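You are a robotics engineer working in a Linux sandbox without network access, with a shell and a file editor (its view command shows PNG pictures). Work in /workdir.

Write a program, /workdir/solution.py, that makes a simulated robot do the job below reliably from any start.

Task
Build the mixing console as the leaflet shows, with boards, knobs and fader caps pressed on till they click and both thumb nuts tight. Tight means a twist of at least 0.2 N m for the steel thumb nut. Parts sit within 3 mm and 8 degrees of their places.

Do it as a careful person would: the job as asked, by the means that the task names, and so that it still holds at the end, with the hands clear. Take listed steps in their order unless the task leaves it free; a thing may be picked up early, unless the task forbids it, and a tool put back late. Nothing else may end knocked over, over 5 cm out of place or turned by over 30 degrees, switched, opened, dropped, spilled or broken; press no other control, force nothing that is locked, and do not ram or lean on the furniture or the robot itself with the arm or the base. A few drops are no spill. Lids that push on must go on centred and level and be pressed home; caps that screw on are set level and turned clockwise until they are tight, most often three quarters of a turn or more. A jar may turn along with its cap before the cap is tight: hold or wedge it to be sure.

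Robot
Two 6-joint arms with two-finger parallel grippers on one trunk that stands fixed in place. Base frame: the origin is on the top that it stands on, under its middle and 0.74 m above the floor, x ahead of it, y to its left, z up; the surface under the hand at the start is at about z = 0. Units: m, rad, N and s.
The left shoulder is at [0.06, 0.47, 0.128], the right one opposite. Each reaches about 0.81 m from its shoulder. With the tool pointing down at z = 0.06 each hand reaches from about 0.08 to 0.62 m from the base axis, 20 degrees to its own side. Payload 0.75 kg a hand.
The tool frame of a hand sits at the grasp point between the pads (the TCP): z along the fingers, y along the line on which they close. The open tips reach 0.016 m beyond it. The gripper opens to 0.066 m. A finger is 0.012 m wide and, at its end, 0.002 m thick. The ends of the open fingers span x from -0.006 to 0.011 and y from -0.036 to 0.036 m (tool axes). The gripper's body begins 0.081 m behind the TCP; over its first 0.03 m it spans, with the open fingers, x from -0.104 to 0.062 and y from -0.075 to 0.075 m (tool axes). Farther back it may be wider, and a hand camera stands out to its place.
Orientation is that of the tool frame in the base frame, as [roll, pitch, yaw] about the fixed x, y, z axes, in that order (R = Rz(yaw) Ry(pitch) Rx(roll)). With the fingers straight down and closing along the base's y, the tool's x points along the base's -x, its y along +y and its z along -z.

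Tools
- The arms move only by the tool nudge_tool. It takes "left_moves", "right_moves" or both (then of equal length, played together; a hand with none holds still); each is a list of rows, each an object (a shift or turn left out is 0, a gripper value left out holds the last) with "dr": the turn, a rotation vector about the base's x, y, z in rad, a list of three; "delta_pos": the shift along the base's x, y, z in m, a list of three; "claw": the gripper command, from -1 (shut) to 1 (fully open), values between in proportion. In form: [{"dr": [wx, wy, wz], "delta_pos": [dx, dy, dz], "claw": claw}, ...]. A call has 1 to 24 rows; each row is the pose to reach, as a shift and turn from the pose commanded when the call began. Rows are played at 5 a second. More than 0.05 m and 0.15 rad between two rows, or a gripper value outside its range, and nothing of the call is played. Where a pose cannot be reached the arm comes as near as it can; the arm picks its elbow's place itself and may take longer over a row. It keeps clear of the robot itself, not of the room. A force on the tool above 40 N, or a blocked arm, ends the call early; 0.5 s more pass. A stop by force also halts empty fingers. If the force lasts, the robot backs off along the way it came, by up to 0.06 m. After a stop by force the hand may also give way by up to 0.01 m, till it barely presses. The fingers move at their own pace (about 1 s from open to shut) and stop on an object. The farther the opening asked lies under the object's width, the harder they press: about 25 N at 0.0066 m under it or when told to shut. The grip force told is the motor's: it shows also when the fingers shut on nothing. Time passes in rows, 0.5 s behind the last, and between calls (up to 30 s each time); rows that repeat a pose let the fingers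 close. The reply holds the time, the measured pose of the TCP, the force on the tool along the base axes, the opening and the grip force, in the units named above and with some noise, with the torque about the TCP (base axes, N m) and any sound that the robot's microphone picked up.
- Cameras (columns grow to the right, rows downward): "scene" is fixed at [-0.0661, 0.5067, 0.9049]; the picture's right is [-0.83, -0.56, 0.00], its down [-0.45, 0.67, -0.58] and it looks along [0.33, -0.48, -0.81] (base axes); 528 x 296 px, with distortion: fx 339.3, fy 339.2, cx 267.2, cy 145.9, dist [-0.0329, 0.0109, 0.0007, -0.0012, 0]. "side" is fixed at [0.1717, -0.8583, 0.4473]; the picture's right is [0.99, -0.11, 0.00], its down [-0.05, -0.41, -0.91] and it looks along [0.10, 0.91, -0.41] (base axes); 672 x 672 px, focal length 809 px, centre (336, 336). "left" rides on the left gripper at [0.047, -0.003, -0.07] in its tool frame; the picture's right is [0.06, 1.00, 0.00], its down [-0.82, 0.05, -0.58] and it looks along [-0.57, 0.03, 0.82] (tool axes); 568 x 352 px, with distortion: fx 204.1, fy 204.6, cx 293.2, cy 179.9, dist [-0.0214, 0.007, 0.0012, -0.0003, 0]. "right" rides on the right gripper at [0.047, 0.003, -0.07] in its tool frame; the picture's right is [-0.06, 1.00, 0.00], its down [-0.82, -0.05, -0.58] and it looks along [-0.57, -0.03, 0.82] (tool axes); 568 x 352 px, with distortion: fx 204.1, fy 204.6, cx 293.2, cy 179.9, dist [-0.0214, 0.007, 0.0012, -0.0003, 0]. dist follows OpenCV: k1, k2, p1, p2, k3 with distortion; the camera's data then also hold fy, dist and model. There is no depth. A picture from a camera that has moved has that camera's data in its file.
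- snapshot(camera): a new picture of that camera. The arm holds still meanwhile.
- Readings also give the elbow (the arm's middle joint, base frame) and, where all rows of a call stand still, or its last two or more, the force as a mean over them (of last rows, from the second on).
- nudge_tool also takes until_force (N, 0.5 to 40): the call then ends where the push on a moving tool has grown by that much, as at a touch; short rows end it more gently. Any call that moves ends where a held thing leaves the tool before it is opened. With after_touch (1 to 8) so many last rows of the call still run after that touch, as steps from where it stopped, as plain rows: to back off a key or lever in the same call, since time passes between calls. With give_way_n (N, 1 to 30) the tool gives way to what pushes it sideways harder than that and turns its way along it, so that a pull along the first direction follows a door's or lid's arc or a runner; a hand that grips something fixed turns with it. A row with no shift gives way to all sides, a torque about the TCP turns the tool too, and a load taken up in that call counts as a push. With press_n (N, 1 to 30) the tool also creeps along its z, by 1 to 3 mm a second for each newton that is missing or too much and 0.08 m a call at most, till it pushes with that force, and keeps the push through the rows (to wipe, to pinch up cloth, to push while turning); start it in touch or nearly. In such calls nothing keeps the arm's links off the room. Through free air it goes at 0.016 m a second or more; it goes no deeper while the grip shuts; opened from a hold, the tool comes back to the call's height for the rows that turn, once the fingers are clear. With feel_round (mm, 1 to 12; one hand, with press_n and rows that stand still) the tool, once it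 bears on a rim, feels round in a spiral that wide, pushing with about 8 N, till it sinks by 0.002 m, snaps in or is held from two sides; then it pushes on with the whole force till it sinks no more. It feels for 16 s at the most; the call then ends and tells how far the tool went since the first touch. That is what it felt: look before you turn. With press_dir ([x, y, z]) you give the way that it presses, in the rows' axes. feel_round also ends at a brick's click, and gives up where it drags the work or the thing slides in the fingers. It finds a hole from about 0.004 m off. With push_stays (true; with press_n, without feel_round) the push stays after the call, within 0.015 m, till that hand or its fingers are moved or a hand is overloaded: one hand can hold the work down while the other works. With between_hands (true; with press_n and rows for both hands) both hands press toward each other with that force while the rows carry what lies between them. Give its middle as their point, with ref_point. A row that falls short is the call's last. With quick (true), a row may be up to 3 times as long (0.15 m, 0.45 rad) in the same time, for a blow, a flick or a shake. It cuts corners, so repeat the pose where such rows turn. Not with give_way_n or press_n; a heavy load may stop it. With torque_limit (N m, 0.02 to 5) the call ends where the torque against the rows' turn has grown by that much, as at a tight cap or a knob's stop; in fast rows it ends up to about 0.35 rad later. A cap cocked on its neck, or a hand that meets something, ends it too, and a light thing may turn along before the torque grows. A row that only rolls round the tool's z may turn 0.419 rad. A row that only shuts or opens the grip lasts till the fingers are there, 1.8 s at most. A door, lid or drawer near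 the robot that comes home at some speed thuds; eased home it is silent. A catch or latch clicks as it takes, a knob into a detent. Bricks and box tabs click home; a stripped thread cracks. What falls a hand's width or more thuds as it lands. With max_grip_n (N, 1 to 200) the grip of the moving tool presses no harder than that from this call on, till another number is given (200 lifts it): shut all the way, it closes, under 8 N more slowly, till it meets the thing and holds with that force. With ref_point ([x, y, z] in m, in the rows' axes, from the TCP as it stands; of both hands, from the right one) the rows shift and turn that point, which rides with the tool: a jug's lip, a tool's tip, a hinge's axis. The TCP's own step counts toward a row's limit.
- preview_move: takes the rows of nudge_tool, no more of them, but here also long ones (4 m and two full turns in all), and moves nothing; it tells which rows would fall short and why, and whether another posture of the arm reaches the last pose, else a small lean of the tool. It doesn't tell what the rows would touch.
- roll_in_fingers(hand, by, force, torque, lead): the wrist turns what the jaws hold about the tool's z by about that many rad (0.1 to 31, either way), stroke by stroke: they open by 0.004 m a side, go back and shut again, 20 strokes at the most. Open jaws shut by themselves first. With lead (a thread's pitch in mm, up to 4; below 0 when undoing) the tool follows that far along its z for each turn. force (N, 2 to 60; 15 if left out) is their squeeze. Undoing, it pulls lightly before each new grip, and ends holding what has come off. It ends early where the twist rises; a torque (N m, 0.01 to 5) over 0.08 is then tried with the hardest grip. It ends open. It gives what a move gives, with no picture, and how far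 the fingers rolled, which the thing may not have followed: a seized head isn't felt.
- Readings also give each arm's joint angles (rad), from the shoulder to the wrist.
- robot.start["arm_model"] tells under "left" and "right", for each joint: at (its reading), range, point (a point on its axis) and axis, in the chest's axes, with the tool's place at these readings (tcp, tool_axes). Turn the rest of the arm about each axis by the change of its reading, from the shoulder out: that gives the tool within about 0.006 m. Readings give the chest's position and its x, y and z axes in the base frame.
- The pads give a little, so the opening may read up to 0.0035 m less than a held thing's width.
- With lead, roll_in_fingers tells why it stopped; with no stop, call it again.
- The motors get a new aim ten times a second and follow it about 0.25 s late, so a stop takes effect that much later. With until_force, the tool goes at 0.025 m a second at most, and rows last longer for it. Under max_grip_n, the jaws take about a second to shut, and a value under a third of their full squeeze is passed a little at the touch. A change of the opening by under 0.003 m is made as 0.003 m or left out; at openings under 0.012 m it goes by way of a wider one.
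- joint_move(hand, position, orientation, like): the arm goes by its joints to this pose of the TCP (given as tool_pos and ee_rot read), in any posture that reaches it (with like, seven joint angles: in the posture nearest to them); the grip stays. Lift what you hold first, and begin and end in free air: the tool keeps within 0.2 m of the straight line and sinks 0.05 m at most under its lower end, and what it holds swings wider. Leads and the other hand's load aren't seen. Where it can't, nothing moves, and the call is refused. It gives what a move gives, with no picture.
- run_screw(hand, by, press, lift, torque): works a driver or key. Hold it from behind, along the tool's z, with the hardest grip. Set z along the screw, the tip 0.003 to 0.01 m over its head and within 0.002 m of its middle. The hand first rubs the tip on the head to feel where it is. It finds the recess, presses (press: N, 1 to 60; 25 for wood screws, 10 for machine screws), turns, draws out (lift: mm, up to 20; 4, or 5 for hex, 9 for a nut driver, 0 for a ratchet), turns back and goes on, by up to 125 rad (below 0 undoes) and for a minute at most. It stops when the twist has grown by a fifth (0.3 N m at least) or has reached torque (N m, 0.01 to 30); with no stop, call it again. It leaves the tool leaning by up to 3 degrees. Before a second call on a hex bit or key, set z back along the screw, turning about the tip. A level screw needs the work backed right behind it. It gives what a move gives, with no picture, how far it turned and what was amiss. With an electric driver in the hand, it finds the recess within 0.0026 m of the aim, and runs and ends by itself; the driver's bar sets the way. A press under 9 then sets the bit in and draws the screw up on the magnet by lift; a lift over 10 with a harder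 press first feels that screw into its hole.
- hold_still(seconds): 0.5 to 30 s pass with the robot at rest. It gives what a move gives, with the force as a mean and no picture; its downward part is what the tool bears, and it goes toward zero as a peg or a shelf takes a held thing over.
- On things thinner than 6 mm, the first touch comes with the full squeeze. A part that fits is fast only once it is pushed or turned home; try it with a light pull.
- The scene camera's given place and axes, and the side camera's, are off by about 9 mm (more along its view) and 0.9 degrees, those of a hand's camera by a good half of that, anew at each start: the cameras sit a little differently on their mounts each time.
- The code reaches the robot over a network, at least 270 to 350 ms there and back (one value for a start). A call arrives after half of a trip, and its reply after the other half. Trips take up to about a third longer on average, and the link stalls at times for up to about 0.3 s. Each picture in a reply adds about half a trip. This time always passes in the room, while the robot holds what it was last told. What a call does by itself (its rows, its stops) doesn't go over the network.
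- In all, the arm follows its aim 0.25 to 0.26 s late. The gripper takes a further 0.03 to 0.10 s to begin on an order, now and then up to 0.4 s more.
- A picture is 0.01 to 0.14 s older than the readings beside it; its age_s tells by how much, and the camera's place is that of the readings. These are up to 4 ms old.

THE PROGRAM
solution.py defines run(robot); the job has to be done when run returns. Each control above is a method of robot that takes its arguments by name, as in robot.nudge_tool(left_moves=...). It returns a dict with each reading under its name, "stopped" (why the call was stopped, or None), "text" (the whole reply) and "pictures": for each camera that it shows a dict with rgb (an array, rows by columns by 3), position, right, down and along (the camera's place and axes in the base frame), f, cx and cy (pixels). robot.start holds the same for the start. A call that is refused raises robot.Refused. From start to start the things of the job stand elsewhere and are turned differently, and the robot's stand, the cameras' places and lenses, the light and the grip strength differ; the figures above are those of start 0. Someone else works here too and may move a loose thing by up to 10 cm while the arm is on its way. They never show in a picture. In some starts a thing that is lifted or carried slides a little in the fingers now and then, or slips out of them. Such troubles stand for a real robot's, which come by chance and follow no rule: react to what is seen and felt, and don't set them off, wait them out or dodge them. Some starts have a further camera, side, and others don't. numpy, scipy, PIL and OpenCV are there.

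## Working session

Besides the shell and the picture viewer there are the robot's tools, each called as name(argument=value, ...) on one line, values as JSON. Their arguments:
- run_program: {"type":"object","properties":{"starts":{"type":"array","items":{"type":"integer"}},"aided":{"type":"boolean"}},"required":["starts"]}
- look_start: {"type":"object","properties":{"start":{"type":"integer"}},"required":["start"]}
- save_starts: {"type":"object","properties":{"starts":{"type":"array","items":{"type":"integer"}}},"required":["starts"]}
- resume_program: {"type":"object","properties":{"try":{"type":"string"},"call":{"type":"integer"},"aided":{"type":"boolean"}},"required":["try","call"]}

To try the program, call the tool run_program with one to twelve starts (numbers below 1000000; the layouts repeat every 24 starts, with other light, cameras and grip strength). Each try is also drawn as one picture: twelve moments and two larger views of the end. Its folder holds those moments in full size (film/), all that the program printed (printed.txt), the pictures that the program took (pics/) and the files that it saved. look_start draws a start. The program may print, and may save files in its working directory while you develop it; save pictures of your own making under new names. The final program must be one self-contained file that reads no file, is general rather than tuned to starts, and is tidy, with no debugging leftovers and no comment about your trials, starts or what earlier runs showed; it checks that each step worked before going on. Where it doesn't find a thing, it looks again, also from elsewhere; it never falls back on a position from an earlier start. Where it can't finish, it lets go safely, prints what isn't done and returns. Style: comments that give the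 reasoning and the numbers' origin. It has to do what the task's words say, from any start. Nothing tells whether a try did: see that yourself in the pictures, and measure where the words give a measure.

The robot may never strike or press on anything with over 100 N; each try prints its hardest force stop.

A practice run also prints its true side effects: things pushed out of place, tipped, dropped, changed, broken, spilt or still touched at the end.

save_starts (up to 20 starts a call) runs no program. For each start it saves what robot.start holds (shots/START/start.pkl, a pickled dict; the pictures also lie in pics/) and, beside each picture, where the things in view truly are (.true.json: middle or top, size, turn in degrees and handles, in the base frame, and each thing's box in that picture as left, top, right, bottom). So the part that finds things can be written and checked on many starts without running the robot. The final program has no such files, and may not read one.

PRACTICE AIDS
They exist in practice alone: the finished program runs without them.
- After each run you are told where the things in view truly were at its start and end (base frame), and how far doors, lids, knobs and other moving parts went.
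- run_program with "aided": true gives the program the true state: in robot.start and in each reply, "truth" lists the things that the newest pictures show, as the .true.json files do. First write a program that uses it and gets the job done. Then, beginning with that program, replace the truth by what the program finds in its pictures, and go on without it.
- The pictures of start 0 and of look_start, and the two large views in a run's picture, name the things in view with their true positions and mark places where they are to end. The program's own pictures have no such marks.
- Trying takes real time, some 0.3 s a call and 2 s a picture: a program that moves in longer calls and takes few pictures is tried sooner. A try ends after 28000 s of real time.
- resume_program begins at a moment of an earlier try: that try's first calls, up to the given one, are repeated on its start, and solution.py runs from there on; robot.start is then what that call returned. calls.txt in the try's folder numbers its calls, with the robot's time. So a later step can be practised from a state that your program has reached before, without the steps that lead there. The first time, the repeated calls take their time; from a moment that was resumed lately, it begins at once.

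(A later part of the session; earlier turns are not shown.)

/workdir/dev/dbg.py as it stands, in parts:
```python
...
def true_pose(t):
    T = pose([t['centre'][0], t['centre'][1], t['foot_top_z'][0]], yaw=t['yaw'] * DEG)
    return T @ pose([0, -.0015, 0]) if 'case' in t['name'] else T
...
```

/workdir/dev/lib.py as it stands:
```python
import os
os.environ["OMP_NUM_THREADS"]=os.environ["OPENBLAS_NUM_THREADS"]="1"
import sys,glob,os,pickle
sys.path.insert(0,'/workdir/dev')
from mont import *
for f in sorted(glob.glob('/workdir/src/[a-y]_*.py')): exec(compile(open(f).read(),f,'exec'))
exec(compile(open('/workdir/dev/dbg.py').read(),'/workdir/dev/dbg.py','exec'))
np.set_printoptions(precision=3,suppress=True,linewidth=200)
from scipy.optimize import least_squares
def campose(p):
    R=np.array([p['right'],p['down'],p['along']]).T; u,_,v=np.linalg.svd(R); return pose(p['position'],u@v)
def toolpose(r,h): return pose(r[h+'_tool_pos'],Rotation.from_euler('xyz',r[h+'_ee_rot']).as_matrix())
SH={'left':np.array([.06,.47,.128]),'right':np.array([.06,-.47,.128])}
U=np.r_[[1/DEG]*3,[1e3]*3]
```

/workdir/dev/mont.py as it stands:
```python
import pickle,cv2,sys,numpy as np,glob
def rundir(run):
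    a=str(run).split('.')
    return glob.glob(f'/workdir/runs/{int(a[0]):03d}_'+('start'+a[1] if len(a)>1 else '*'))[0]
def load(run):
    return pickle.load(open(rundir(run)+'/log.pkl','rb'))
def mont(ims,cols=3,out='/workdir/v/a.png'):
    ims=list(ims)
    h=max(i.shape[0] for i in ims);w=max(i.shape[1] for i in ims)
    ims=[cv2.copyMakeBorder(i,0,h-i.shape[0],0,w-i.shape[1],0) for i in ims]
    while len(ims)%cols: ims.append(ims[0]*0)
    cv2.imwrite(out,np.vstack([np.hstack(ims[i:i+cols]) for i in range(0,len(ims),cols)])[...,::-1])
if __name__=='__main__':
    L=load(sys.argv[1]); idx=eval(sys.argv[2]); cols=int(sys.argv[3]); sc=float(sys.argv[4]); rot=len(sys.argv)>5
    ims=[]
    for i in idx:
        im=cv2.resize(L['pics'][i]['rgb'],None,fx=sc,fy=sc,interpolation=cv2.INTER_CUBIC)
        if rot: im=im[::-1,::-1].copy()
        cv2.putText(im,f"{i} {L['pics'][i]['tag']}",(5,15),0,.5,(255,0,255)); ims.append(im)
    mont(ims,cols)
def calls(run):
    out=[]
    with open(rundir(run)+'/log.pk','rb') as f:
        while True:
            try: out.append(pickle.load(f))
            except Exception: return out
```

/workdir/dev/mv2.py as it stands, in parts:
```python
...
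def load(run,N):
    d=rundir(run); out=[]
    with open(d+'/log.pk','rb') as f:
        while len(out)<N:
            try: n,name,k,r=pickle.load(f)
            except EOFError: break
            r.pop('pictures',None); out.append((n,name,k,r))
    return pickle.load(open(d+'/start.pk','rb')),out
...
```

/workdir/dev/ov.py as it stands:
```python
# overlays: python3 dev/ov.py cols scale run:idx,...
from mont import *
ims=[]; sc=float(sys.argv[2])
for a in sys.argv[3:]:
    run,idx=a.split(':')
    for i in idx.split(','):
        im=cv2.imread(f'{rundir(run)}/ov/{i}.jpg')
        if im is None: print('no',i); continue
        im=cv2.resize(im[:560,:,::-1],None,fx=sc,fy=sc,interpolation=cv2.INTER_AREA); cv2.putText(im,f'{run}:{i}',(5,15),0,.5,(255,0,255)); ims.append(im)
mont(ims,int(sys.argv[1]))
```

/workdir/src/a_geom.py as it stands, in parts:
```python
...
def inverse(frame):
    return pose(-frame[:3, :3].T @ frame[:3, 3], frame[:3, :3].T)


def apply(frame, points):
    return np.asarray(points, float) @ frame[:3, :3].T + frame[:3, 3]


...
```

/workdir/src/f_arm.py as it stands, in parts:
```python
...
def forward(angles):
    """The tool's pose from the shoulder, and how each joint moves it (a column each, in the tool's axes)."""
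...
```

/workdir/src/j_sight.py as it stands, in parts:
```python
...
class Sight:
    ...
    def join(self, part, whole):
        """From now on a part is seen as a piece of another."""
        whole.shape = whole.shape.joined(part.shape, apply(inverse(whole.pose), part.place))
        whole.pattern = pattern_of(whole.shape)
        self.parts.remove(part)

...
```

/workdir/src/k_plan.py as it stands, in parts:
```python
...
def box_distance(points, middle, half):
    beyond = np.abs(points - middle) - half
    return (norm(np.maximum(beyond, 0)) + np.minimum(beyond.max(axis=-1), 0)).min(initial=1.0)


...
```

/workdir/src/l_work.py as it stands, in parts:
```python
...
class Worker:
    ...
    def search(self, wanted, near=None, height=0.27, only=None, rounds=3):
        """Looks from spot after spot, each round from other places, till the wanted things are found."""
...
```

```bash
cd /workdir; awk 'NR%4==1' /tmp/mon.txt | head -12 | tr '\n' ';'; echo; pkill -f 'sleep 120'; n=$(grep -m1 'SEAT blue board' runs/018_start54/notes.txt | sed 's/\[//; s/ .*//'); W=170 ./nt 18.54 $n $((n+16)) | grep -v cands; cat dev/q.py | head -20; cd dev; python3 q.py 18.54:$((n+3))-$((n+13))
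```

```text
16:18:04 353 0.23 1;16:26:05 1081 0.97 22;16:34:05 892 0.15 15;16:42:05 886 0.40 15;16:50:05 378 0.12 2;
156 look case 0.84/1102 0.3; green board 0.87/231 0.2;
156 SEATED green board True True [0. 0. 0. -0.1 -0. -0.]
156 CHECK seated green board est [304.5 9.9 28.] true-est [0.5 1.1 0.] yaw -91.02 -91.0 tilt 0.01 0
156 SEAT blue board
156 PLAN blue board 0.23 right open 26.0 grip 0.16 margin 0.34 0.53 None
158 look blue board 0.95/227 0.6; yellow cap 1.00/25 0.2;
158 way round blue board 0.96 0.54
159 SAID None | right hand out of reach, approached as far as the arm can: row 3 (row 3: the arm would meet the robot's body; short by 0.005 m and 0.0 rad) {'right hand o
160 look blue board 0.96/259 0.3;
161 settle [0.1 -0.7 -0.1 -0.8 0.6 -40.8]
162 settle [4.3 -8.9 -0.3 3.4 -1. -33.2]
163 settle [7.7 -13.6 -0.3 2.1 0.4 -32.8]
164 settle [10.5 -18.3 -0.1 2.5 -0.6 -31.3]
165 settle [13. -22.5 -0.5 3.5 -0.4 -30.5]
167 shut 0.0
167 CHECK shut blue board est [161.7 -368.9 16.] true-est [1.3 0.9 -0.] yaw -92.77 -93.0 tilt 0.0 0
168 SETBACK the fingers didn't get the blue board
168 PLAN blue board 0.23 right open 26.0 grip 0.16 margin 0.35 0.53 None
171 look blue board 0.96/175 0.4; yellow cap 1.00/22 0.2;
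171 way round blue board 0.96 0.49
172 SAID None | right hand out of reach, approached as far as the arm can: row 7 (row 7: the arm would meet the robot's body; short by 0.011 m and 0.0 rad) {'right hand o
from mv2 import *
np.set_printoptions(precision=3,suppress=True,linewidth=200)
for a in sys.argv[1:]:
    run,idx=a.split(':'); idx=[int(i) for i in idx.split(',')] if ',' in idx else range(int(idx.split('-')[0]),int(idx.split('-')[-1])+1); st,L=load(run,max(idx))
    for n,name,k,r in L:
        if n in idx and 'time_s' in r:
            h=k.get('hand') or list(k)[0].split('_')[0]; print(run,n,h[0],name[:4],r['time_s'],r[h+'_tool_pos'],np.delete(r[h+'_joint angles'],2),'elb',np.array(r[h+'_elbow']),'F',r.get(h+'_mean force',r[h+'_force']),r[h+'_opening'],str(r['stopped'])[:20])
18.54 159 r nudg 322.5 [0.167, -0.358, 0.0931] [ 0.529 -0.494  2.529  0.225  1.265  0.607] elb [-0.018 -0.515  0.42 ] F [-0.1, -0.3, 4.0] 0.026 None
18.54 161 r nudg 326.8 [0.1682, -0.3606, 0.063] [ 0.515 -0.414  2.592  0.234  1.141  0.583] elb [ 0.003 -0.502  0.427] F [-2.1, -0.7, 0.3] 0.026 None
18.54 162 r nudg 331.9 [0.1662, -0.3573, 0.0546] [ 0.522 -0.253  2.529  0.243  1.204  0.586] elb [ 0.045 -0.479  0.433] F [-0.2, 0.4, 0.6] 0.026 None
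18.54 163 r nudg 336.3 [0.1685, -0.3574, 0.0534] [ 0.522 -0.162  2.477  0.23   1.265  0.6  ] elb [ 0.069 -0.465  0.434] F [-1.3, 0.0, 0.4] 0.026 None
18.54 164 r nudg 340.6 [0.1691, -0.3555, 0.0511] [ 0.524 -0.073  2.429  0.232  1.319  0.609] elb [ 0.092 -0.451  0.432] F [0.3, 0.3, -0.8] 0.026 None
18.54 165 r nudg 344.8 [0.1687, -0.3549, 0.0495] [0.527 0.    2.391 0.23  1.368 0.611] elb [ 0.111 -0.44   0.428] F [-2.3, -0.8, -1.4] 0.026 None
18.54 166 r nudg 348.9 [0.1716, -0.3532, 0.0476] [0.531 0.058 2.356 0.227 1.403 0.628] elb [ 0.126 -0.431  0.424] F [-0.5, 0.2, -1.0] 0.026 None
18.54 167 r nudg 350.3 [0.1715, -0.3533, 0.0476] [0.531 0.058 2.356 0.227 1.403 0.628] elb [ 0.126 -0.431  0.424] F [0.53, 0.26, -0.22] 0.0 None
18.54 168 r nudg 351.8 [0.1714, -0.3533, 0.0476] [0.531 0.058 2.356 0.227 1.403 0.628] elb [ 0.126 -0.431  0.424] F [0.48, 0.58, -0.22] 0.026 None
18.54 169 r nudg 354.3 [0.17, -0.3514, 0.1488] [ 0.531 -0.15   2.194  0.241  1.798  0.672] elb [ 0.072 -0.463  0.434] F [1.7, 1.5, -1.2] 0.026 None
```

```bash
cd /workdir; grep -h "out of reach, appr" runs/018*/notes.txt | sed -E 's/\{.*//' | cut -c1-330 | head -8; grep -c "out of reach, appr" runs/018*/notes.txt | tr '\n' ' ' | sed 's/runs.018_start//g; s/.notes.txt//g'; cd dev; python3 - <<'E'
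from mv2 import *
np.set_printoptions(precision=3,suppress=True,linewidth=200)
st,L=load('18.54',162)
for n,name,k,r in L[156:161]:
    if name=='nudge_tool':
        print(n,r['right_tool_pos'],np.array(r['right_ee_rot'])); 
        for m in k['right_moves']: print('    ',np.array(m['delta_pos']),np.array(m['dr']))
print(L[158][3]['text'][:900])
M=pickle.load(open(rundir('18.54')+'/moves.pk','rb'))
for m in M:
    if 155<m[0]<163: print(m[0],'aims',m[6],forward(m[6])[0][:3,3]+SH['right'],'lag',m[7]-m[6])
E
```

```text
[183 359s]   SAID None | right hand out of reach, approached as far as the arm can: row 3 (row 3: the arm would meet the robot's body; short by 0.016 m and 0.0 rad) 
[198 402s]   SAID None | right hand out of reach, approached as far as the arm can: row 7 (row 7: the arm would meet the robot's body; short by 0.013 m and 0.0 rad) 
[159 322s]   SAID None | right hand out of reach, approached as far as the arm can: row 3 (row 3: the arm would meet the robot's body; short by 0.005 m and 0.0 rad) 
[172 360s]   SAID None | right hand out of reach, approached as far as the arm can: row 7 (row 7: the arm would meet the robot's body; short by 0.011 m and 0.0 rad) 
[185 395s]   SAID None | right hand out of reach, approached as far as the arm can: row 7 (row 7: the arm would meet the robot's body; short by 0.01 m and 0.0 rad) 
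[198 427s]   SAID None | right hand out of reach, approached as far as the arm can: row 7 (row 7: the arm would meet the robot's body; short by 0.018 m and 0.017 rad) 
[203 444s]   SAID None | right hand out of reach, approached as far as the arm can: row 13 (row 13: the arm would meet the robot's body; short by 0.005 m and 0.017 rad) 
[173 352s]   SAID None | right hand out of reach, approached as far as the arm can: row 4 (row 4: the arm would meet the robot's body; short by 0.005 m and 0.0 rad) 
143:0 48:0 49:0 51:0 52:2 54:5 55:0 56:0 58:0 59:5 60:0 67:0 157 [0.1665, -0.3576, 0.1212] [ 3.07  -0.256  2.993]
     [ 0.001 -0.001  0.009] [ 0.019 -0.01   0.004]
     [-0.003 -0.035  0.007] [0.015 0.003 0.001]
     [-0.009 -0.068  0.004] [ 0.012  0.015 -0.001]
     [-0.017 -0.102  0.001] [ 0.01   0.028 -0.004]
     [-0.026 -0.134 -0.001] [ 0.01   0.041 -0.008]
     [-0.036 -0.166 -0.003] [ 0.01   0.054 -0.012]
     [-0.047 -0.197 -0.005] [ 0.012  0.067 -0.016]
     [-0.06  -0.228 -0.007] [ 0.015  0.079 -0.021]
     [-0.075 -0.258 -0.009] [ 0.014  0.098 -0.025]
     [-0.091 -0.287 -0.01 ] [ 0.019  0.11  -0.031]
     [-0.108 -0.315 -0.012] [ 0.025  0.123 -0.037]
     [-0.126 -0.342 -0.013] [ 0.032  0.135 -0.044]
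     [-0.145 -0.369 -0.014] [ 0.04   0.146 -0.051]
     [-0.145 -0.369 -0.014] [ 0.04   0.146 -0.051]
     [-0.145 -0.369 -0.014] [ 0.04   0.146 -0.051]
     [-0.142 -0.368 -0.015] [ 0.036  0.146 -0.052]
159 [0.167, -0.358, 0.0931] [ 3.07  -0.251  2.986]
     [ 0.     0.001 -0.003] [-0.002  0.012  0.002]
     [ 0.     0.    -0.021] [-0.004  0.012 -0.006]
     [ 0.    -0.    -0.038] [-0.007  0.011 -0.014]
     [-0.    -0.001 -0.055] [-0.011  0.009 -0.017]
     [-0.    -0.002 -0.072] [-0.017  0.007 -0.024]
     [-0.    -0.002 -0.072] [-0.017  0.007 -0.024]
     [-0.    -0.002 -0.072] [-0.017  0.007 -0.024]
     [ 0.003 -0.001 -0.069] [-0.012 -0.006 -0.028]
161 [0.1682, -0.3606, 0.063] [ 3.084 -0.262  2.965]
     [-0.001  0.001  0.036] [0.008 0.015 0.023]
     [-0.001  0.001  0.03 ] [0.007 0.015 0.02 ]
     [-0.001  0.001  0.024] [0.006 0.015 0.017]
     [-0.001  0.     0.018] [0.005 0.014 0.014]
     [-0.001  0.     0.012] [0.003 0.014 0.01 ]
     [-0.001 -0.     0.006] [0.001 0.014 0.007]
     [-0.002  0.     0.   ] [-0.001  0.014  0.009]
     [-0.002 -0.    -0.006] [-0.003  0.013  0.006]
     [-0.001 -0.001 -0.012] [-0.005  0.012  0.003]
     [-0.001 -0.001 -0.018] [-0.008  0.012  0.   ]
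     [-0.001 -0.001 -0.024] [-0.011  0.011 -0.003]
     [-0.001 -0.002 -0.03 ] [-0.014  0.01  -0.006]
     [-0.001 -0.002 -0.03 ] [-0.014  0.01  -0.006]
     [-0.001 -0.002 -0.03 ] [-0.014  0.01  -0.006]
     [ 0.002 -0.001 -0.027] [-0.008 -0.003 -0.009]
time_s: 322.5
left_tool_pos: [0.2575, 0.3714, 0.2464]
left_ee_rot: [-3.078, -0.007, 3.138]
left_force: [-0.9, -0.1, 0.4]
left_ft_torque: [0.01, 0.0, 0.02]
left_opening: 0.0658
left_finger_force: 0.0
left_joint angles: [0.407, -0.468, 0.0, 1.962, 0.061, 1.63, 0.407]
left_elbow: [-0.016, 0.503, 0.4229]
right_tool_pos: [0.167, -0.358, 0.0931]
right_ee_rot: [3.07, -0.251, 2.986]
right_force: [-0.1, -0.3, 4.0]
right_ft_torque: [-0.08, 0.1, 0.06]
right_opening: 0.026
right_finger_force: 0.0
right_joint angles: [0.529, -0.494, 0.0, 2.529, 0.225, 1.265, 0.607]
right_elbow: [-0.0181, -0.5149, 0.42]
right hand out of reach, approached as far as the arm can: row 3 (row 3: the arm would meet the robot's body; short by 0.005 m and 0.0 rad)
right joints allow a turn about the tool's z of: [2.443, -3.665]
chest position: [-0.0001, -0.0001, 0.1281]
chest axes: [[1.0, 0.0, 0.0], [0.0, 1.0, 0.0], [0.0, 0.
157 aims [ 0.526 -0.553  2.454  0.219  1.39   0.631] [ 0.167 -0.358  0.124] lag [ 0.005  0.014  0.002  0.001 -0.006 -0.001]
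159 aims [ 0.526 -0.403  2.614  0.235  1.082  0.588] [ 0.169 -0.359  0.054] lag [ 0.003 -0.091 -0.086 -0.009  0.183  0.019]
161 aims [ 0.527 -0.32   2.658  0.244  0.955  0.568] [ 0.171 -0.36   0.029] lag [-0.012 -0.094 -0.067 -0.011  0.186  0.015]
162 aims [ 0.515 -0.162  2.586  0.244  1.042  0.566] [ 0.168 -0.361  0.022] lag [ 0.007 -0.09  -0.057 -0.002  0.162  0.02 ]
```

```bash
cd /workdir; W=170 ./nt 18.49 176 182 | grep -v cands; cd dev; python3 q.py 18.49:177-181; cd ..; W=250 ./nt 18.55 12 38 'look|GONE'
```

```text
178 look case 0.87/1124 0.5; blue board 0.94/252 0.4;
178 SEATED blue board True True [-0. 0. -0. -0.2 -0. -0.]
178 CHECK seated blue board est [247.9 -77.2 28.] true-est [0.1 -2.8 0.] yaw -82.66 -83.0 tilt 0.05 0
178 SEAT faceplate
178 PLAN plate 0.31 left open 24.5 grip 0.0 margin 0.23 0.64 None
180 SAID stopped in row 6 (left hand): the arm was blocked (upper arm on something outside); the commanded pose is now the measured one | the left upper arm leant on some
180 SETBACK the left arm stopped: stopped in row 6 (left hand): the arm was blocked (upper arm on something outside); the commanded pose is now the measured one
180 PLAN plate 0.31 left open 24.5 grip 0.0 margin 0.23 0.64 None
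181 SAID stopped in row 4 (left hand): the arm was blocked (upper arm on something outside); the commanded pose is now the measured one | the left upper arm leant on some
181 SETBACK the left arm stopped: stopped in row 4 (left hand): the arm was blocked (upper arm on something outside); the commanded pose is now the measured one
181 PLAN plate 0.31 left open 24.5 grip 0.0 margin 0.23 0.64 None
182 SAID stopped in row 4 (left hand): the arm was blocked (upper arm on something outside); the commanded pose is now the measured one | the left upper arm leant on some
182 SETBACK the left arm stopped: stopped in row 4 (left hand): the arm was blocked (upper arm on something outside); the commanded pose is now the measured one
182 PLAN plate 0.31 left open 24.5 grip 0.0 margin 0.23 0.64 None
18.49 177 r nudg 343.8 [0.2579, -0.0809, 0.1181] [ 1.119  0.346  1.471 -0.038  1.386  0.977] elb [ 0.129 -0.328  0.39 ] F [-1.6, -4.1, -2.6] 0.066 None
18.49 179 r nudg 348.4 [0.2582, -0.3836, 0.2471] [ 0.449 -0.464  1.955 -0.042  1.662  0.429] elb [-0.013 -0.505  0.423] F [1.4, 0.7, 1.1] 0.066 None
18.49 180 l nudg 350.4 [0.219, 0.3819, 0.1347] [ 0.496 -0.562  2.4    0.009  1.295  0.747] elb [-0.036  0.522  0.414] F [-0.2, 1.5, -2.8] 0.066 stopped in row 6 (le
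18.49 181 l nudg 352.1 [0.2125, 0.3846, 0.119] [ 0.497 -0.562  2.454  0.014  1.25   0.798] elb [-0.036  0.522  0.414] F [-0.2, 2.5, -2.6] 0.066 stopped in row 4 (le
12 look case 0.95/722 16.0;
14 look case 0.93/694 0.9;
16 look leaflet 1.00/121 3.5;
18 look leaflet 1.00/147 1.8; meter 1.00/78 5.3;
20 look leaflet 1.00/116 1.3; meter 1.00/32 1.5; red cap 1.00/24 0.8; green cap 0.90/40 0.6; nut 1.00/33 6.3; nut 1.00/32 3.7;
22 look case 0.92/539 5.2; leaflet 1.00/64 1.1; red cap 1.00/26 1.3; green cap 1.00/27 0.4; nut 0.83/29 0.4; nut 0.84/31 0.3; yellow cap 1.00/23 2.7; blue cap 1.00/29 1.4;
24 look case 0.92/514 0.9; leaflet 1.00/76 0.1; red cap 1.00/16 0.3; yellow cap 1.00/11 0.3; green cap 1.00/21 0.4; blue cap 1.00/20 0.3; nut 0.81/26 0.3; nut 0.84/26 0.3; yellow board 1.00/165 8.9; blue board 0.91/150 1.8;
26 look case 0.90/338 1.2; leaflet 1.00/86 0.3; yellow board 0.94/122 0.5; blue board 0.93/52 0.6; green cap 0.94/16 0.2; blue cap 1.00/12 0.3; red board 1.00/153 10.3;
28 look case 0.97/285 0.7; leaflet 1.00/100 1.3; red board 0.97/108 0.5; yellow board 0.96/87 0.3; blue cap 1.00/15 0.3;
30 look case 0.94/304 1.1; red board 0.86/95 0.6; green board 0.99/59 5.2;
33 look leaflet 1.00/52 6.2; knob 1.00/29 3.4; knob 0.91/30 2.3; knob 0.80/32 5.5;
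35 look knob 1.00/14 0.6; knob 0.84/16 0.6; knob 0.89/15 0.3; knob 0.81/29 3.7;
37 look case 0.89/543 3.2; knob 0.93/12 1.0; knob 0.93/12 0.3; knob 0.94/14 0.2; plate 1.00/260 2.1;
```

```bash
cd /workdir; ls runs/018_start49/film | tr '\n' ' '; python3 - <<'E'
import cv2,glob
f=sorted(glob.glob('/workdir/runs/018_start49/film/*')); print(cv2.imread(f[-1]).shape, cv2.imread('/workdir/runs/018_start49/film.png').shape)
E
```

```text
00_0s.png 01_21s.png 02_53s.png 03_72s.png 04_94s.png 05_117s.png 06_139s.png 07_177s.png 08_210s.png 09_250s.png 10_315s.png 11_362s.png (400, 640, 3) (1000, 1280, 3)
```

```bash
cd /workdir; grep -m1 'leant on' runs/018_start49/notes.txt | cut -c1-600; python3 - <<'E'
import cv2,glob,numpy as np
a=cv2.imread('/workdir/runs/018_start49/film/11_362s.png'); b=cv2.imread('/workdir/runs/018_start55/ov/18.jpg'); b=cv2.resize(b,(646,400))
c=cv2.imread('/workdir/runs/018_start49/film.png')[600:,:]
cv2.imwrite('/workdir/v/a.png',np.vstack([np.hstack([a,b[:,:640]]),c]))
E
```

```text
[180 350s]   SAID stopped in row 6 (left hand): the arm was blocked (upper arm on something outside); the commanded pose is now the measured one | the left upper arm leant on something, up to 48 N / hardest press of base, trunk or arm so far: 47 N / stops so far: 1 / stopped in row 6 (left hand): the arm was blocked (upper arm on something outside); the commanded pose is now the measured one {'the left upper arm leant on something, up to 48 N': '', 'hardest press of base, trunk or arm so far': '47 N', 'stops so far': 1, 'stopped in row 6 (left hand)': 'the arm was blocked (upper arm on somethi
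```

View /workdir/v/a.png

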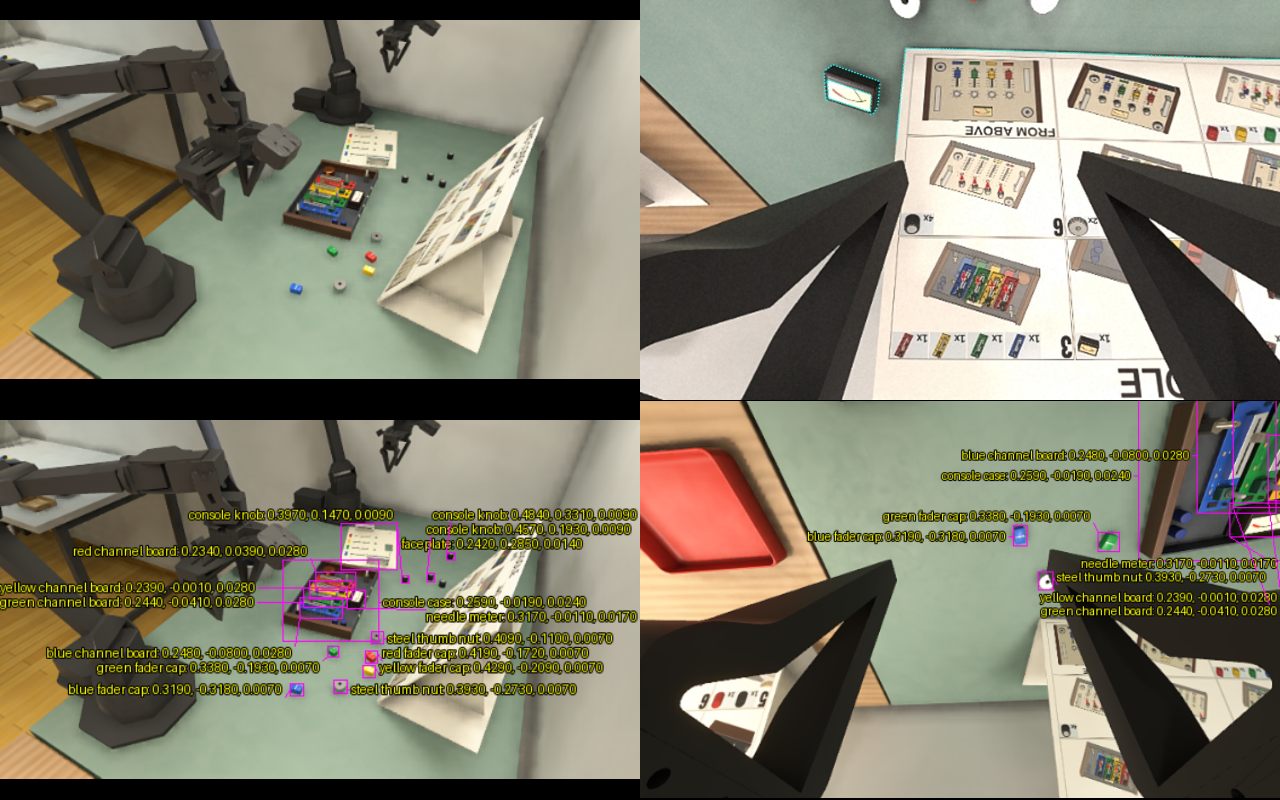

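```bash
cd /workdir; for s in 48 52 143; do grep -B7 -E "SETBACK the .* (isn't under|is no longer)" runs/018_start$s/notes.txt | grep -vE 'cands|CHECK|PLAN|SEAT' | sed -E 's/ +/ /g' | cut -c1-150; done; W=150 ./nt 18.48 36 140 'PECK|inhand|sunk' | head -24
```

```text
[234 451s] look case 0.81/731 0.7; yellow board 0.99/237 0.7; green board 0.87/219 0.3; blue board 0.95/173 0.3; red cap 1.00/25 0.3; blue cap 1.00/20
[234 451s] way round yellow board 0.99 0.71
[236 454s] look yellow board 0.00/374 0.0;
[236 454s] SETBACK the yellow board isn't under the hand
[127 259s] look green board 0.99/266 0.4; yellow cap 1.00/27 0.2; blue cap 1.00/22 0.2;
[127 259s] way round green board 0.99 0.8
[129 262s] look green board 0.00/367 0.0;
[129 262s] SETBACK the green board isn't under the hand
--
[142 284s] look leaflet 0.93/55 0.4; green board 0.67/254 1.3; yellow cap 1.00/21 0.8; blue cap 1.00/23 0.3;
[142 284s] way round green board 0.66 0.76
[144 287s] GONE green board
[144 287s] look leaflet 0.96/53 1.0; green board 0.50/260 0.6; blue board 0.99/77 0.1; yellow cap 0.96/23 0.2; green cap 1.00/22 0.1; blue cap 1.00/20
[144 287s] SETBACK the green board is no longer there
[76 168s] look red board 0.99/252 0.2; yellow board 0.90/300 0.2; green board 0.95/282 0.1; blue board 0.95/91 0.4;
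[76 168s] way round red board 0.99 0.57
[78 171s] look red board 0.04/359 1.2;
[78 171s] SETBACK the red board isn't under the hand
45 inhand meter [-0.1 -0.8 0.2 -0.2 -0. -0.5] [-0.6 0.6 0.7] 46.8
48 inhand meter [-0.1 -0.7 0.2 -0.3 -0. -0.4] [-0.5 -0. 0.7] 46.8
50 inhand meter [0. 3.5 0.3 0.9 0.4 -2.1] [4.3 0.9 -4.3] 46.8
56 PECK meter [0. 0.] [-0.9 0.5] [-3.9 -0.4 0.1 -1.1 0.1 7.] [-0.2 1.1]
58 inhand meter [-0.2 3.3 0.2 1.2 0.5 -2.7] [0.4 0.4 -1.4] 46.8
62 PECK meter [0.8 0.] [0.8 -0.2] [-0.9 -0. 0.1 -1.2 -0.9 6.7] [0.8 1.2]
64 inhand meter [0.2 3.7 0.6 1.8 0.9 -3.6] [1.9 0.5 -2.8] 46.8
70 PECK meter [-0.8 0.] [-0.9 0.2] [-0.6 -0.5 0.1 -1.3 1.3 7.7] [-1.3 1.3]
72 inhand meter [0.1 3.7 0.5 1.9 0.9 -3.8] [0.2 0.2 -0.6] 46.8
78 PECK meter [0. 0.8] [0.5 0.7] [-0.8 -0.3 -0.1 -1.7 -0.1 8.] [0.1 1.7]
80 inhand meter [0.1 3.6 0.5 2. 0.9 -4.] [1. 0.2 -1.6] 46.8
86 PECK meter [0. -0.8] [0.1 -0.5] [-0.8 -0.9 0.1 -1.4 0.9 8.1] [-0.9 1.4]
88 inhand meter [0. 3.6 0.4 2. 0.9 -4.1] [0.3 0.1 -0.7] 46.8
94 PECK meter [0.8 0.8] [0.9 1.2] [-1. -0.8 -0.1 -1.6 -0.3 8.2] [0.2 1.6]
96 inhand meter [0. 3.6 0.4 2. 0.9 -4.1] [-0. 0.1 -0.1] 46.8
102 PECK meter [-0.8 -0.8] [-1.3 -0.8] [-0.1 -1.7 -0. -1.8 1.7 8.5] [-1.7 1.8]
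104 inhand meter [0. 3.6 0.3 2.1 0.9 -4.2] [0.1 0.1 -0.2] 46.8
108 PECK meter [0.8 -0.8] [1. -1.] [-0.6 -2.2 0.1 -1.5 0.5 9.] [-0.5 1.5]
110 inhand meter [0. 3.6 0.3 2.1 1. -4.2] [0.1 0.1 -0.2] 46.8
112 PECK meter [-0.8 0.8] [-1. 0.9] [-0.5 -2.2 -0.1 -1.8 1.4 8.8] [-1.4 1.8]
114 inhand meter [0. 3.6 0.3 2.1 1. -4.2] [0.2 0.2 -0.3] 46.8
118 PECK meter [1.6 0.] [1.5 0.3] [-0.7 -0.2 0. -1.6 -0.9 8.] [0.9 1.6]
120 inhand meter [0. 3.5 0.3 2.1 1. -4.3] [0.2 0.2 -0.6] 46.8
125 PECK meter [-1.6 0.] [-1.5 -0.3] [0.1 -0.5 0.1 -1.9 2.3 8.1] [-2.3 1.9]
```

```bash
cd /workdir/dev; python3 ov.py 3 0.55 18.48:48,50,64,234,236 18.52:127,129,142,144 2>/dev/null; cd ..;  W=150 ./nt 18.48 46 58 'look|SLID'; W=150 ./nt 18.48 236 246 'CHECK'; W=150 ./nt 18.52 129 150 'CHECK';  W=150 ./nt 18.143 78 90 'CHECK'
```

```text
48 look case 0.97/849 0.9; meter 0.99/191 0.9;
50 SLID meter 0.62 0.71 52.09 [-4.1 -0.1 -0.1 -0.9 -4.2 4.3]
50 look case 0.88/970 0.6; meter 0.71/138 6.1;
58 look case 0.87/905 0.1; meter 0.78/137 1.5;
239 CHECK found yellow board est [229. -225.1 16.] true-est [2. 3.1 -0.] yaw -87.05 -87.0 tilt 0.0 0
246 CHECK shut yellow board est [229. -225. 16.] true-est [2. 3. -0.] yaw -87.13 -87.0 tilt 0.0 0
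140 CHECK found green board est [259.7 -221. 16.] true-est [-8.7 2. -0.] yaw -86.28 -86.0 tilt 0.0 0
150 CHECK found green board est [249.8 -221.4 16.] true-est [1.2 2.4 -0.] yaw -85.92 -86.0 tilt 0.0 0
81 CHECK found red board est [157.8 248.7 16.] true-est [1.2 0.3 0.] yaw 101.99 102.0 tilt 0.0 0
88 CHECK shut red board est [157.6 248.6 16.] true-est [2.4 -0.6 0.] yaw 102.04 102.0 tilt 0.0 0
90 CHECK held red board est [157.9 248.4 45.3] true-est [2.1 -0.4 -0.3] yaw 102.19 102.0 tilt 0.07 0
```

View /workdir/v/a.png

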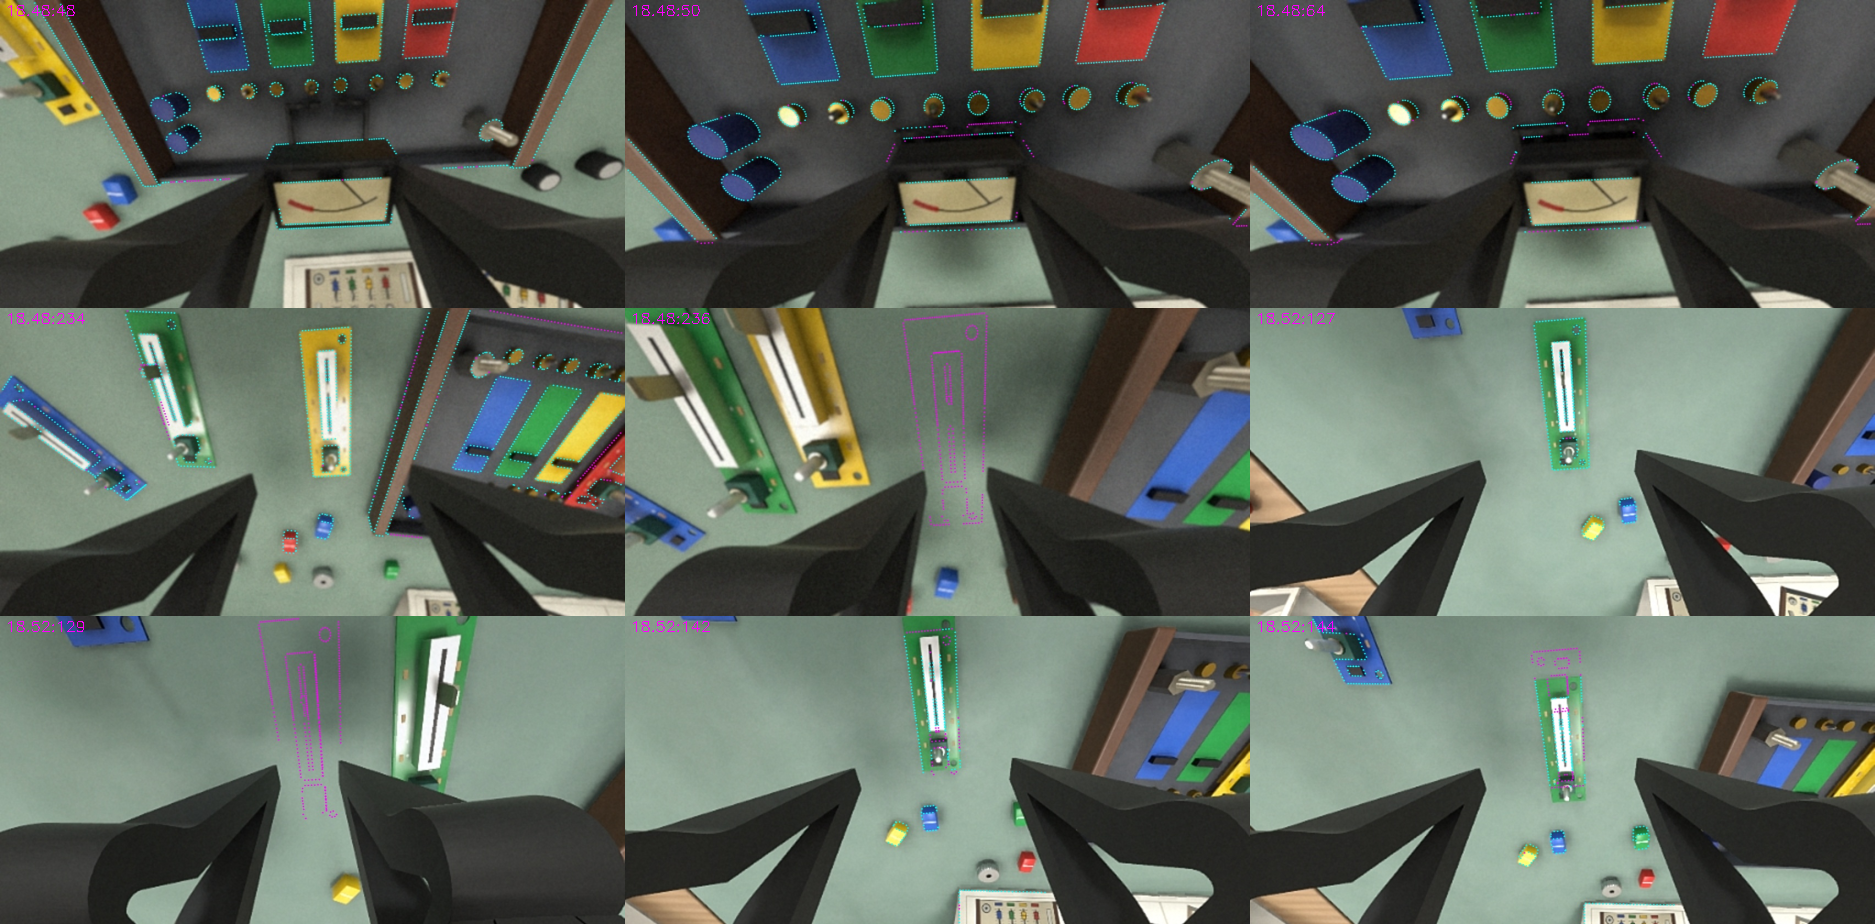

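```bash
cd /workdir; cat > dev/st.py <<'E'
import re,sys,glob,collections,numpy as np
np.set_printoptions(precision=2,suppress=True,linewidth=200)
S=collections.defaultdict(list); P=collections.defaultdict(list); F=collections.defaultdict(list); O=collections.defaultdict(list); sl=[]; seated=collections.defaultdict(list)
for d in sorted(sum([glob.glob(f'/workdir/runs/{int(r):03d}_*') for r in sys.argv[1:]],[])):
    last=''; k=0; pk=0; kind=None; pr=None
    for l in open(d+'/notes.txt'):
        if ' look ' in l: last=l
        if 'SLID' in l: sl.append(d.split('start')[1]+':'+re.sub(' +',' ',l.strip()).replace('SLID ','')[1:])
        if ' shut ' in l and 'CHECK' not in l: k=pk=0; pr='-'
        m=re.search(r'inhand (\w+)',l)
        if m:
            kind=m[1]; x=re.search(kind+r' ([\d.]+)/',last); S[kind,min(k,3)].append(float(x[1]) if x else -1); k+=1
        if 'PECK' in l: pk+=1; v=[np.array(a.split(),float) for a in re.findall(r'\[([^\]]*)\]',l)[1:]]
        m=re.search(r'press (\d+)',l)
        if m: pr=m[1]
        if 'SEATED' in l:
            x=re.search(kind+r' ([\d.]+)/',last); seated[kind].append(float(x[1]) if x else -1)
            if pk: P[kind].append(pk); F[kind].append(pr); O[kind].append(v[3]); pk=0
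for kind in P: print(kind,'shares(min,10%,50%)',*[np.percentile(S[kind,k],[0,10,50]) for k in range(4)],'seated',np.percentile(seated[kind],[0,10,50]),'\n   pecks',sorted(collections.Counter(P[kind]).items()),'press',sorted(collections.Counter(F[kind]).items()),'sunk at',np.mean(O[kind],0),np.std(O[kind],0))
print(len(sl),'slides'); print('\n'.join(sl[:25]))
E
python3 dev/st.py 18
```

```text
meter shares(min,10%,50%) [0.91 0.93 0.99] [0.95 0.97 0.99] [0.61 0.72 0.81] [0.62 0.69 0.77] seated [0.62 0.63 0.73] 
   pecks [(1, 10), (3, 1)] press [('-', 11)] sunk at [-0.35  0.13] [0.43 0.43]
board shares(min,10%,50%) [0.8  0.89 0.94] [0.78 0.87 0.91] [0.85 0.89 0.93] [0.78 0.84 0.89] seated [0.79 0.85 0.92] 
   pecks [(1, 37), (2, 4)] press [('14', 2), ('20', 23), ('26', 16)] sunk at [0.05 0.04] [0.25 0.3 ]
plate shares(min,10%,50%) [0.95 0.96 0.98] [0.91 0.92 0.94] [0.94 0.95 0.96] [0.93 0.94 0.97] seated [0.9  0.91 0.95] 
   pecks [(1, 6), (2, 1)] press [('-', 7)] sunk at [0.49 0.29] [0.31 0.43]
nut shares(min,10%,50%) [0.63 0.77 0.9 ] [0.82 0.87 0.92] [0.75 0.82 0.9 ] [0.81 0.83 0.9 ] seated [0.66 0.7  0.82] 
   pecks [(1, 10), (2, 4)] press [('-', 14)] sunk at [ 0.46 -0.17] [0.48 0.25]
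knob shares(min,10%,50%) [0.76 0.97 1.  ] [0.95 0.96 1.  ] [0.91 0.96 1.  ] [0.86 0.9  1.  ] seated [1. 1. 1.] 
   pecks [(1, 19), (2, 8), (3, 1)] press [('16', 6), ('20', 21), ('25', 1)] sunk at [-0.07  0.  ] [0.36 0.25]
cap shares(min,10%,50%) [0.75 0.77 0.83] [0.73 0.75 0.82] [0.63 0.7  0.77] [0.55 0.56 0.66] seated [0.69 0.76 0.9 ] 
   pecks [(1, 26), (2, 1), (3, 1)] press [('-', 9), ('10', 5), ('15', 14)] sunk at [-0.11 -0.09] [0.33 0.37]
12 slides
143:209 422s] plate 0.08 0.91 4500.29 [-27.5 0.7 -0.4 -0.2 -11.2 0.1]
143:212 428s] plate 0.97 0.97 9.5 [-0.2 0.5 -0.1 -0.4 -0.7 -0.9]
143:221 442s] plate 0.8 0.96 408.77 [-2.1 -2.5 -0.8 0.8 -2.2 4.5]
143:230 458s] plate 0.96 0.96 86.14 [-0.1 1.3 0. -0.6 -0.1 -2.5]
48:50 108s] meter 0.62 0.71 52.09 [-4.1 -0.1 -0.1 -0.9 -4.2 4.3]
48:148 276s] meter 0.94 0.99 82.8 [ 4.7 0.1 0.1 0.9 5.2 -4.2]
49:51 111s] meter 0.99 0.99 10.32 [-2.5 0. -0.2 0. -0.2 -2.1]
58:64 138s] meter 0.78 0.78 18.37 [ 1.8 -0.6 -0.1 -0.4 -2.8 -1.8]
58:165 336s] blue board 0.54 0.9 351.98 [14.4 1.3 -0.1 -0.3 2.5 -1.6]
59:88 184s] red board 0.94 0.95 16.59 [ 8.4 -0.3 0.3 -0.4 1.7 -4.5]
60:175 353s] blue board 0.82 0.92 66.06 [ 6. 0.3 -0.1 -0.1 0.9 -0.4]
60:206 412s] plate 0.26 0.94 593.86 [ 9.9 0.2 0.1 -0.1 4.1 0.4]
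```

```bash
cd /workdir; W=150 ./nt 18.143 194 240 'PLAN|route|inhand|PECK|SAID|CHECK|lower' | head -30; cd dev; python3 q.py 18.143:205-211; python3 ov.py 3 0.55 18.143:197,206,209,214,221,230 2>/dev/null
```

```text
196 CHECK seated blue board est [227.3 78.7 28.] true-est [1.7 0.3 -0.] yaw 96.42 96.0 tilt 0.05 0
196 PLAN plate 0.04 right open 24.5 grip 0.0 margin 0.37 0.64 None
204 CHECK shut plate est [216. -296.7 13.5] true-est [1. -0.3 0.5] yaw 94.49 94.0 tilt 0.01 0
206 inhand plate [1.6 -1.1 0. 0.5 0.3 0.4] [-0.4 -0.6 3.1] 11.5
206 CHECK held plate est [215.5 -298.1 39.4] true-est [1.5 0.1 -0.4] yaw 94.31 94.0 tilt 1.84 2
209 inhand plate [2.2 -28.7 0.2 6.7 0.6 2.7] [-11.2 -0.2 -0.3] 11.7
209 CHECK held plate est [214.1 67.3 95.1] true-est [1.9 -0.3 0.9] yaw 95.88 96.0 tilt 27.26 27
212 inhand plate [2.7 -28.9 0.4 6.3 0.7 2.8] [-1. -0.4 0.5] 11.7
212 CHECK held plate est [220.4 16.7 95.1] true-est [2.6 0.3 -0.1] yaw 95.71 96.0 tilt 1.03 1
214 inhand plate [2.7 -29. 0.5 6.3 0.6 2.8] [-0.2 -0.2 -0.2] 11.7
214 CHECK held plate est [217.8 16.4 69.5] true-est [2.2 -0.4 0.5] yaw 96.11 96.0 tilt 0.61 1
220 PECK plate [0. 0.] [-0.3 -0.8] [0.9 1.1 0.2 -0.3 0.9 12.2] [0.8 -0.3]
221 inhand plate [0.1 -31.1 0.5 6.7 0.1 2.8] [0.3 1. -4.9] 11.5
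221 CHECK held plate est [216.9 17.2 57.9] true-est [2.1 -0.2 0.1] yaw 95.94 96.0 tilt 1.74 2
223 inhand plate [0.3 -31.1 0.5 6.7 0.1 2.9] [-0.1 -0.2 0.7] 11.5
223 CHECK held plate est [217. 16.7 59.1] true-est [2. 0.3 -0.1] yaw 95.88 96.0 tilt 1.6 1
229 PECK plate [0.8 0.] [0.9 -0.2] [-1.2 -0.2 -0. 0.1 1.2 9.8] [1.1 0.1]
230 inhand plate [1.6 -31.2 0.8 6.5 0.5 3.1] [-1.4 -0.6 2.1] 11.5
230 CHECK held plate est [215.1 16.6 48.8] true-est [1.9 0.4 0.2] yaw 96.25 96.0 tilt 1.72 2
231 lower [-1.3 1.1 0. -0.6 0.7 -1.7] [0.6 0. -2.9]
237 CHECK seated plate est [215.7 16.7 41.5] true-est [1.3 0.3 0.5] yaw 96.32 96.0 tilt 0.03 0
237 PLAN nut 0.02 left open 38.2 grip 0.0 margin 0.56 0.64 None
18.143 205 r nudg 414.7 [0.226, -0.3988, 0.0631] [ 0.393 -0.426  2.573  0.014  1.002  0.304] elb [-0.005 -0.497  0.426] F [1.3, -0.1, -2.7] 0.0115 None
18.143 207 r nudg 417.8 [0.2266, -0.3985, 0.1263] [ 0.393 -0.541  2.416  0.012  1.274  0.3  ] elb [-0.036 -0.51   0.416] F [0.5, 1.0, -3.8] 0.0117 None
18.143 208 r nudg 421.8 [0.223, -0.0338, 0.1211] [1.192 0.384 1.398 0.049 1.335 1.061] elb [ 0.122 -0.314  0.384] F [0.4, 1.3, -1.9] 0.0117 None
18.143 210 r nudg 424.9 [0.2251, -0.0352, 0.1591] [1.189 0.372 1.29  0.045 1.471 1.065] elb [ 0.121 -0.317  0.386] F [-0.1, 0.4, -4.5] 0.0117 None
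18.143 211 r nudg 427.5 [0.2401, -0.0833, 0.1186] [0.949 0.454 1.379 0.405 1.613 0.792] elb [ 0.168 -0.319  0.371] F [0.1, 0.7, -2.8] 0.0117 None
no 197
```

View /workdir/v/a.png

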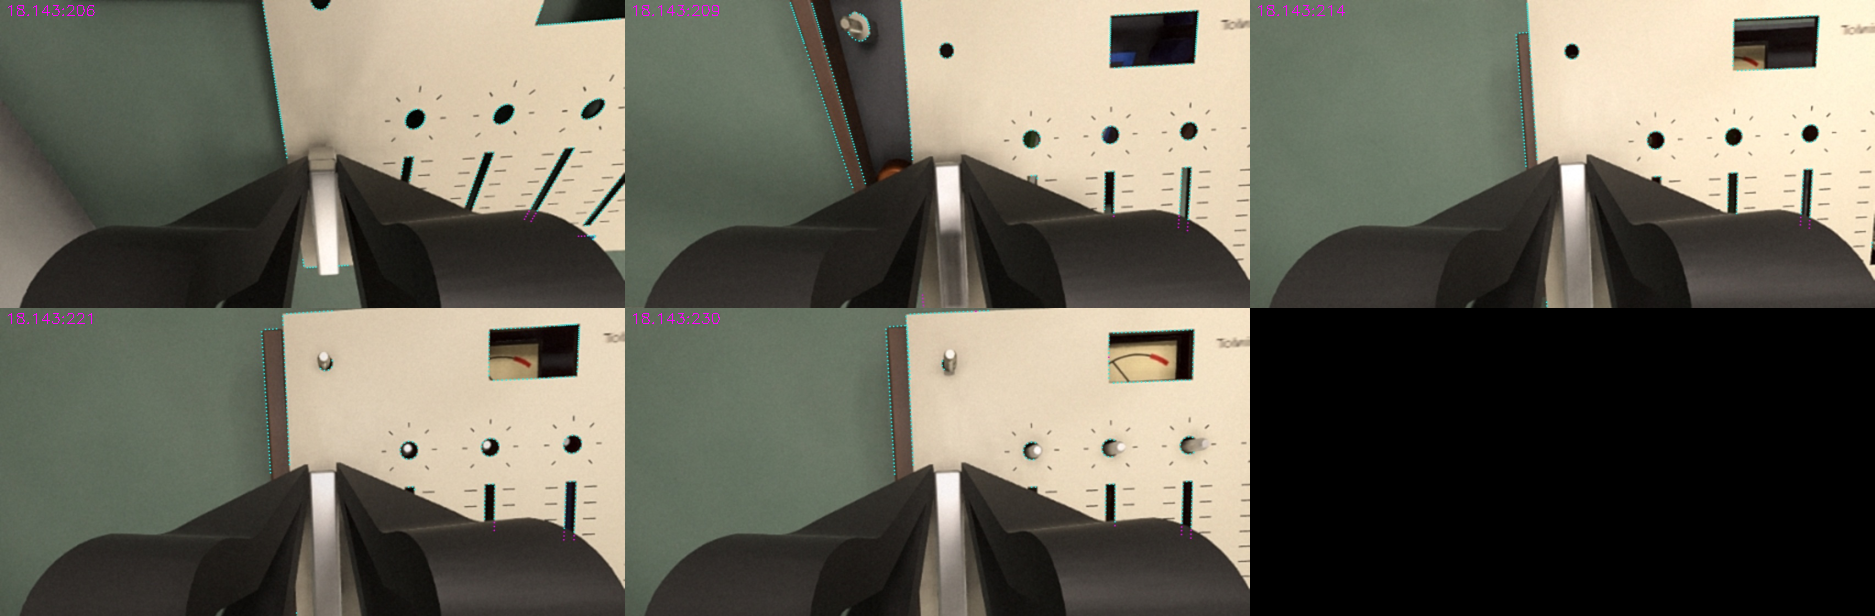

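```bash
cd /workdir/dev; python3 - <<'E'
from lib import *
import json
for s in range(24):
    t=[t for t in json.load(open(f'/workdir/shots/{s}/pics/000_scene.true.json'))['things'] if 'face' in t['name']][0]
    T=true_pose(t); sh=SH['left' if T[1,3]>0 else 'right']*[1,1,0]
    print(s,round(box_distance(apply(inverse(T),[sh]),0,np.array([.12,.0826,.01]))*1e3),end='; ')
E
python3 - <<'E'
import cv2,numpy as np,glob
a=cv2.imread('/workdir/runs/018_start49/film/11_362s.png')[170:360,20:240]; 
f=sorted(glob.glob('/workdir/runs/018_start143/film/*')); print([x.split('/')[-1] for x in f])
b=cv2.imread(f[4]); c=cv2.imread('/workdir/runs/017_start7/ov/35.jpg')[:400,700:]
cv2.imwrite('/workdir/v/a.png',np.hstack([cv2.resize(a,(463,400),interpolation=cv2.INTER_CUBIC),b,c]))
E
```

```text
0 127; 1 116; 2 107; 3 147; 4 130; 5 120; 6 134; 7 138; 8 135; 9 142; 10 126; 11 127; 12 103; 13 143; 14 114; 15 96; 16 124; 17 140; 18 137; 19 148; 20 142; 21 163; 22 106; 23 96; ['00_0s.png', '01_59s.png', '02_94s.png', '03_157s.png', '04_248s.png', '05_343s.png', '06_528s.png', '07_692s.png', '08_856s.png', '09_1063s.png', '10_1247s.png', '11_1462s.png']
```

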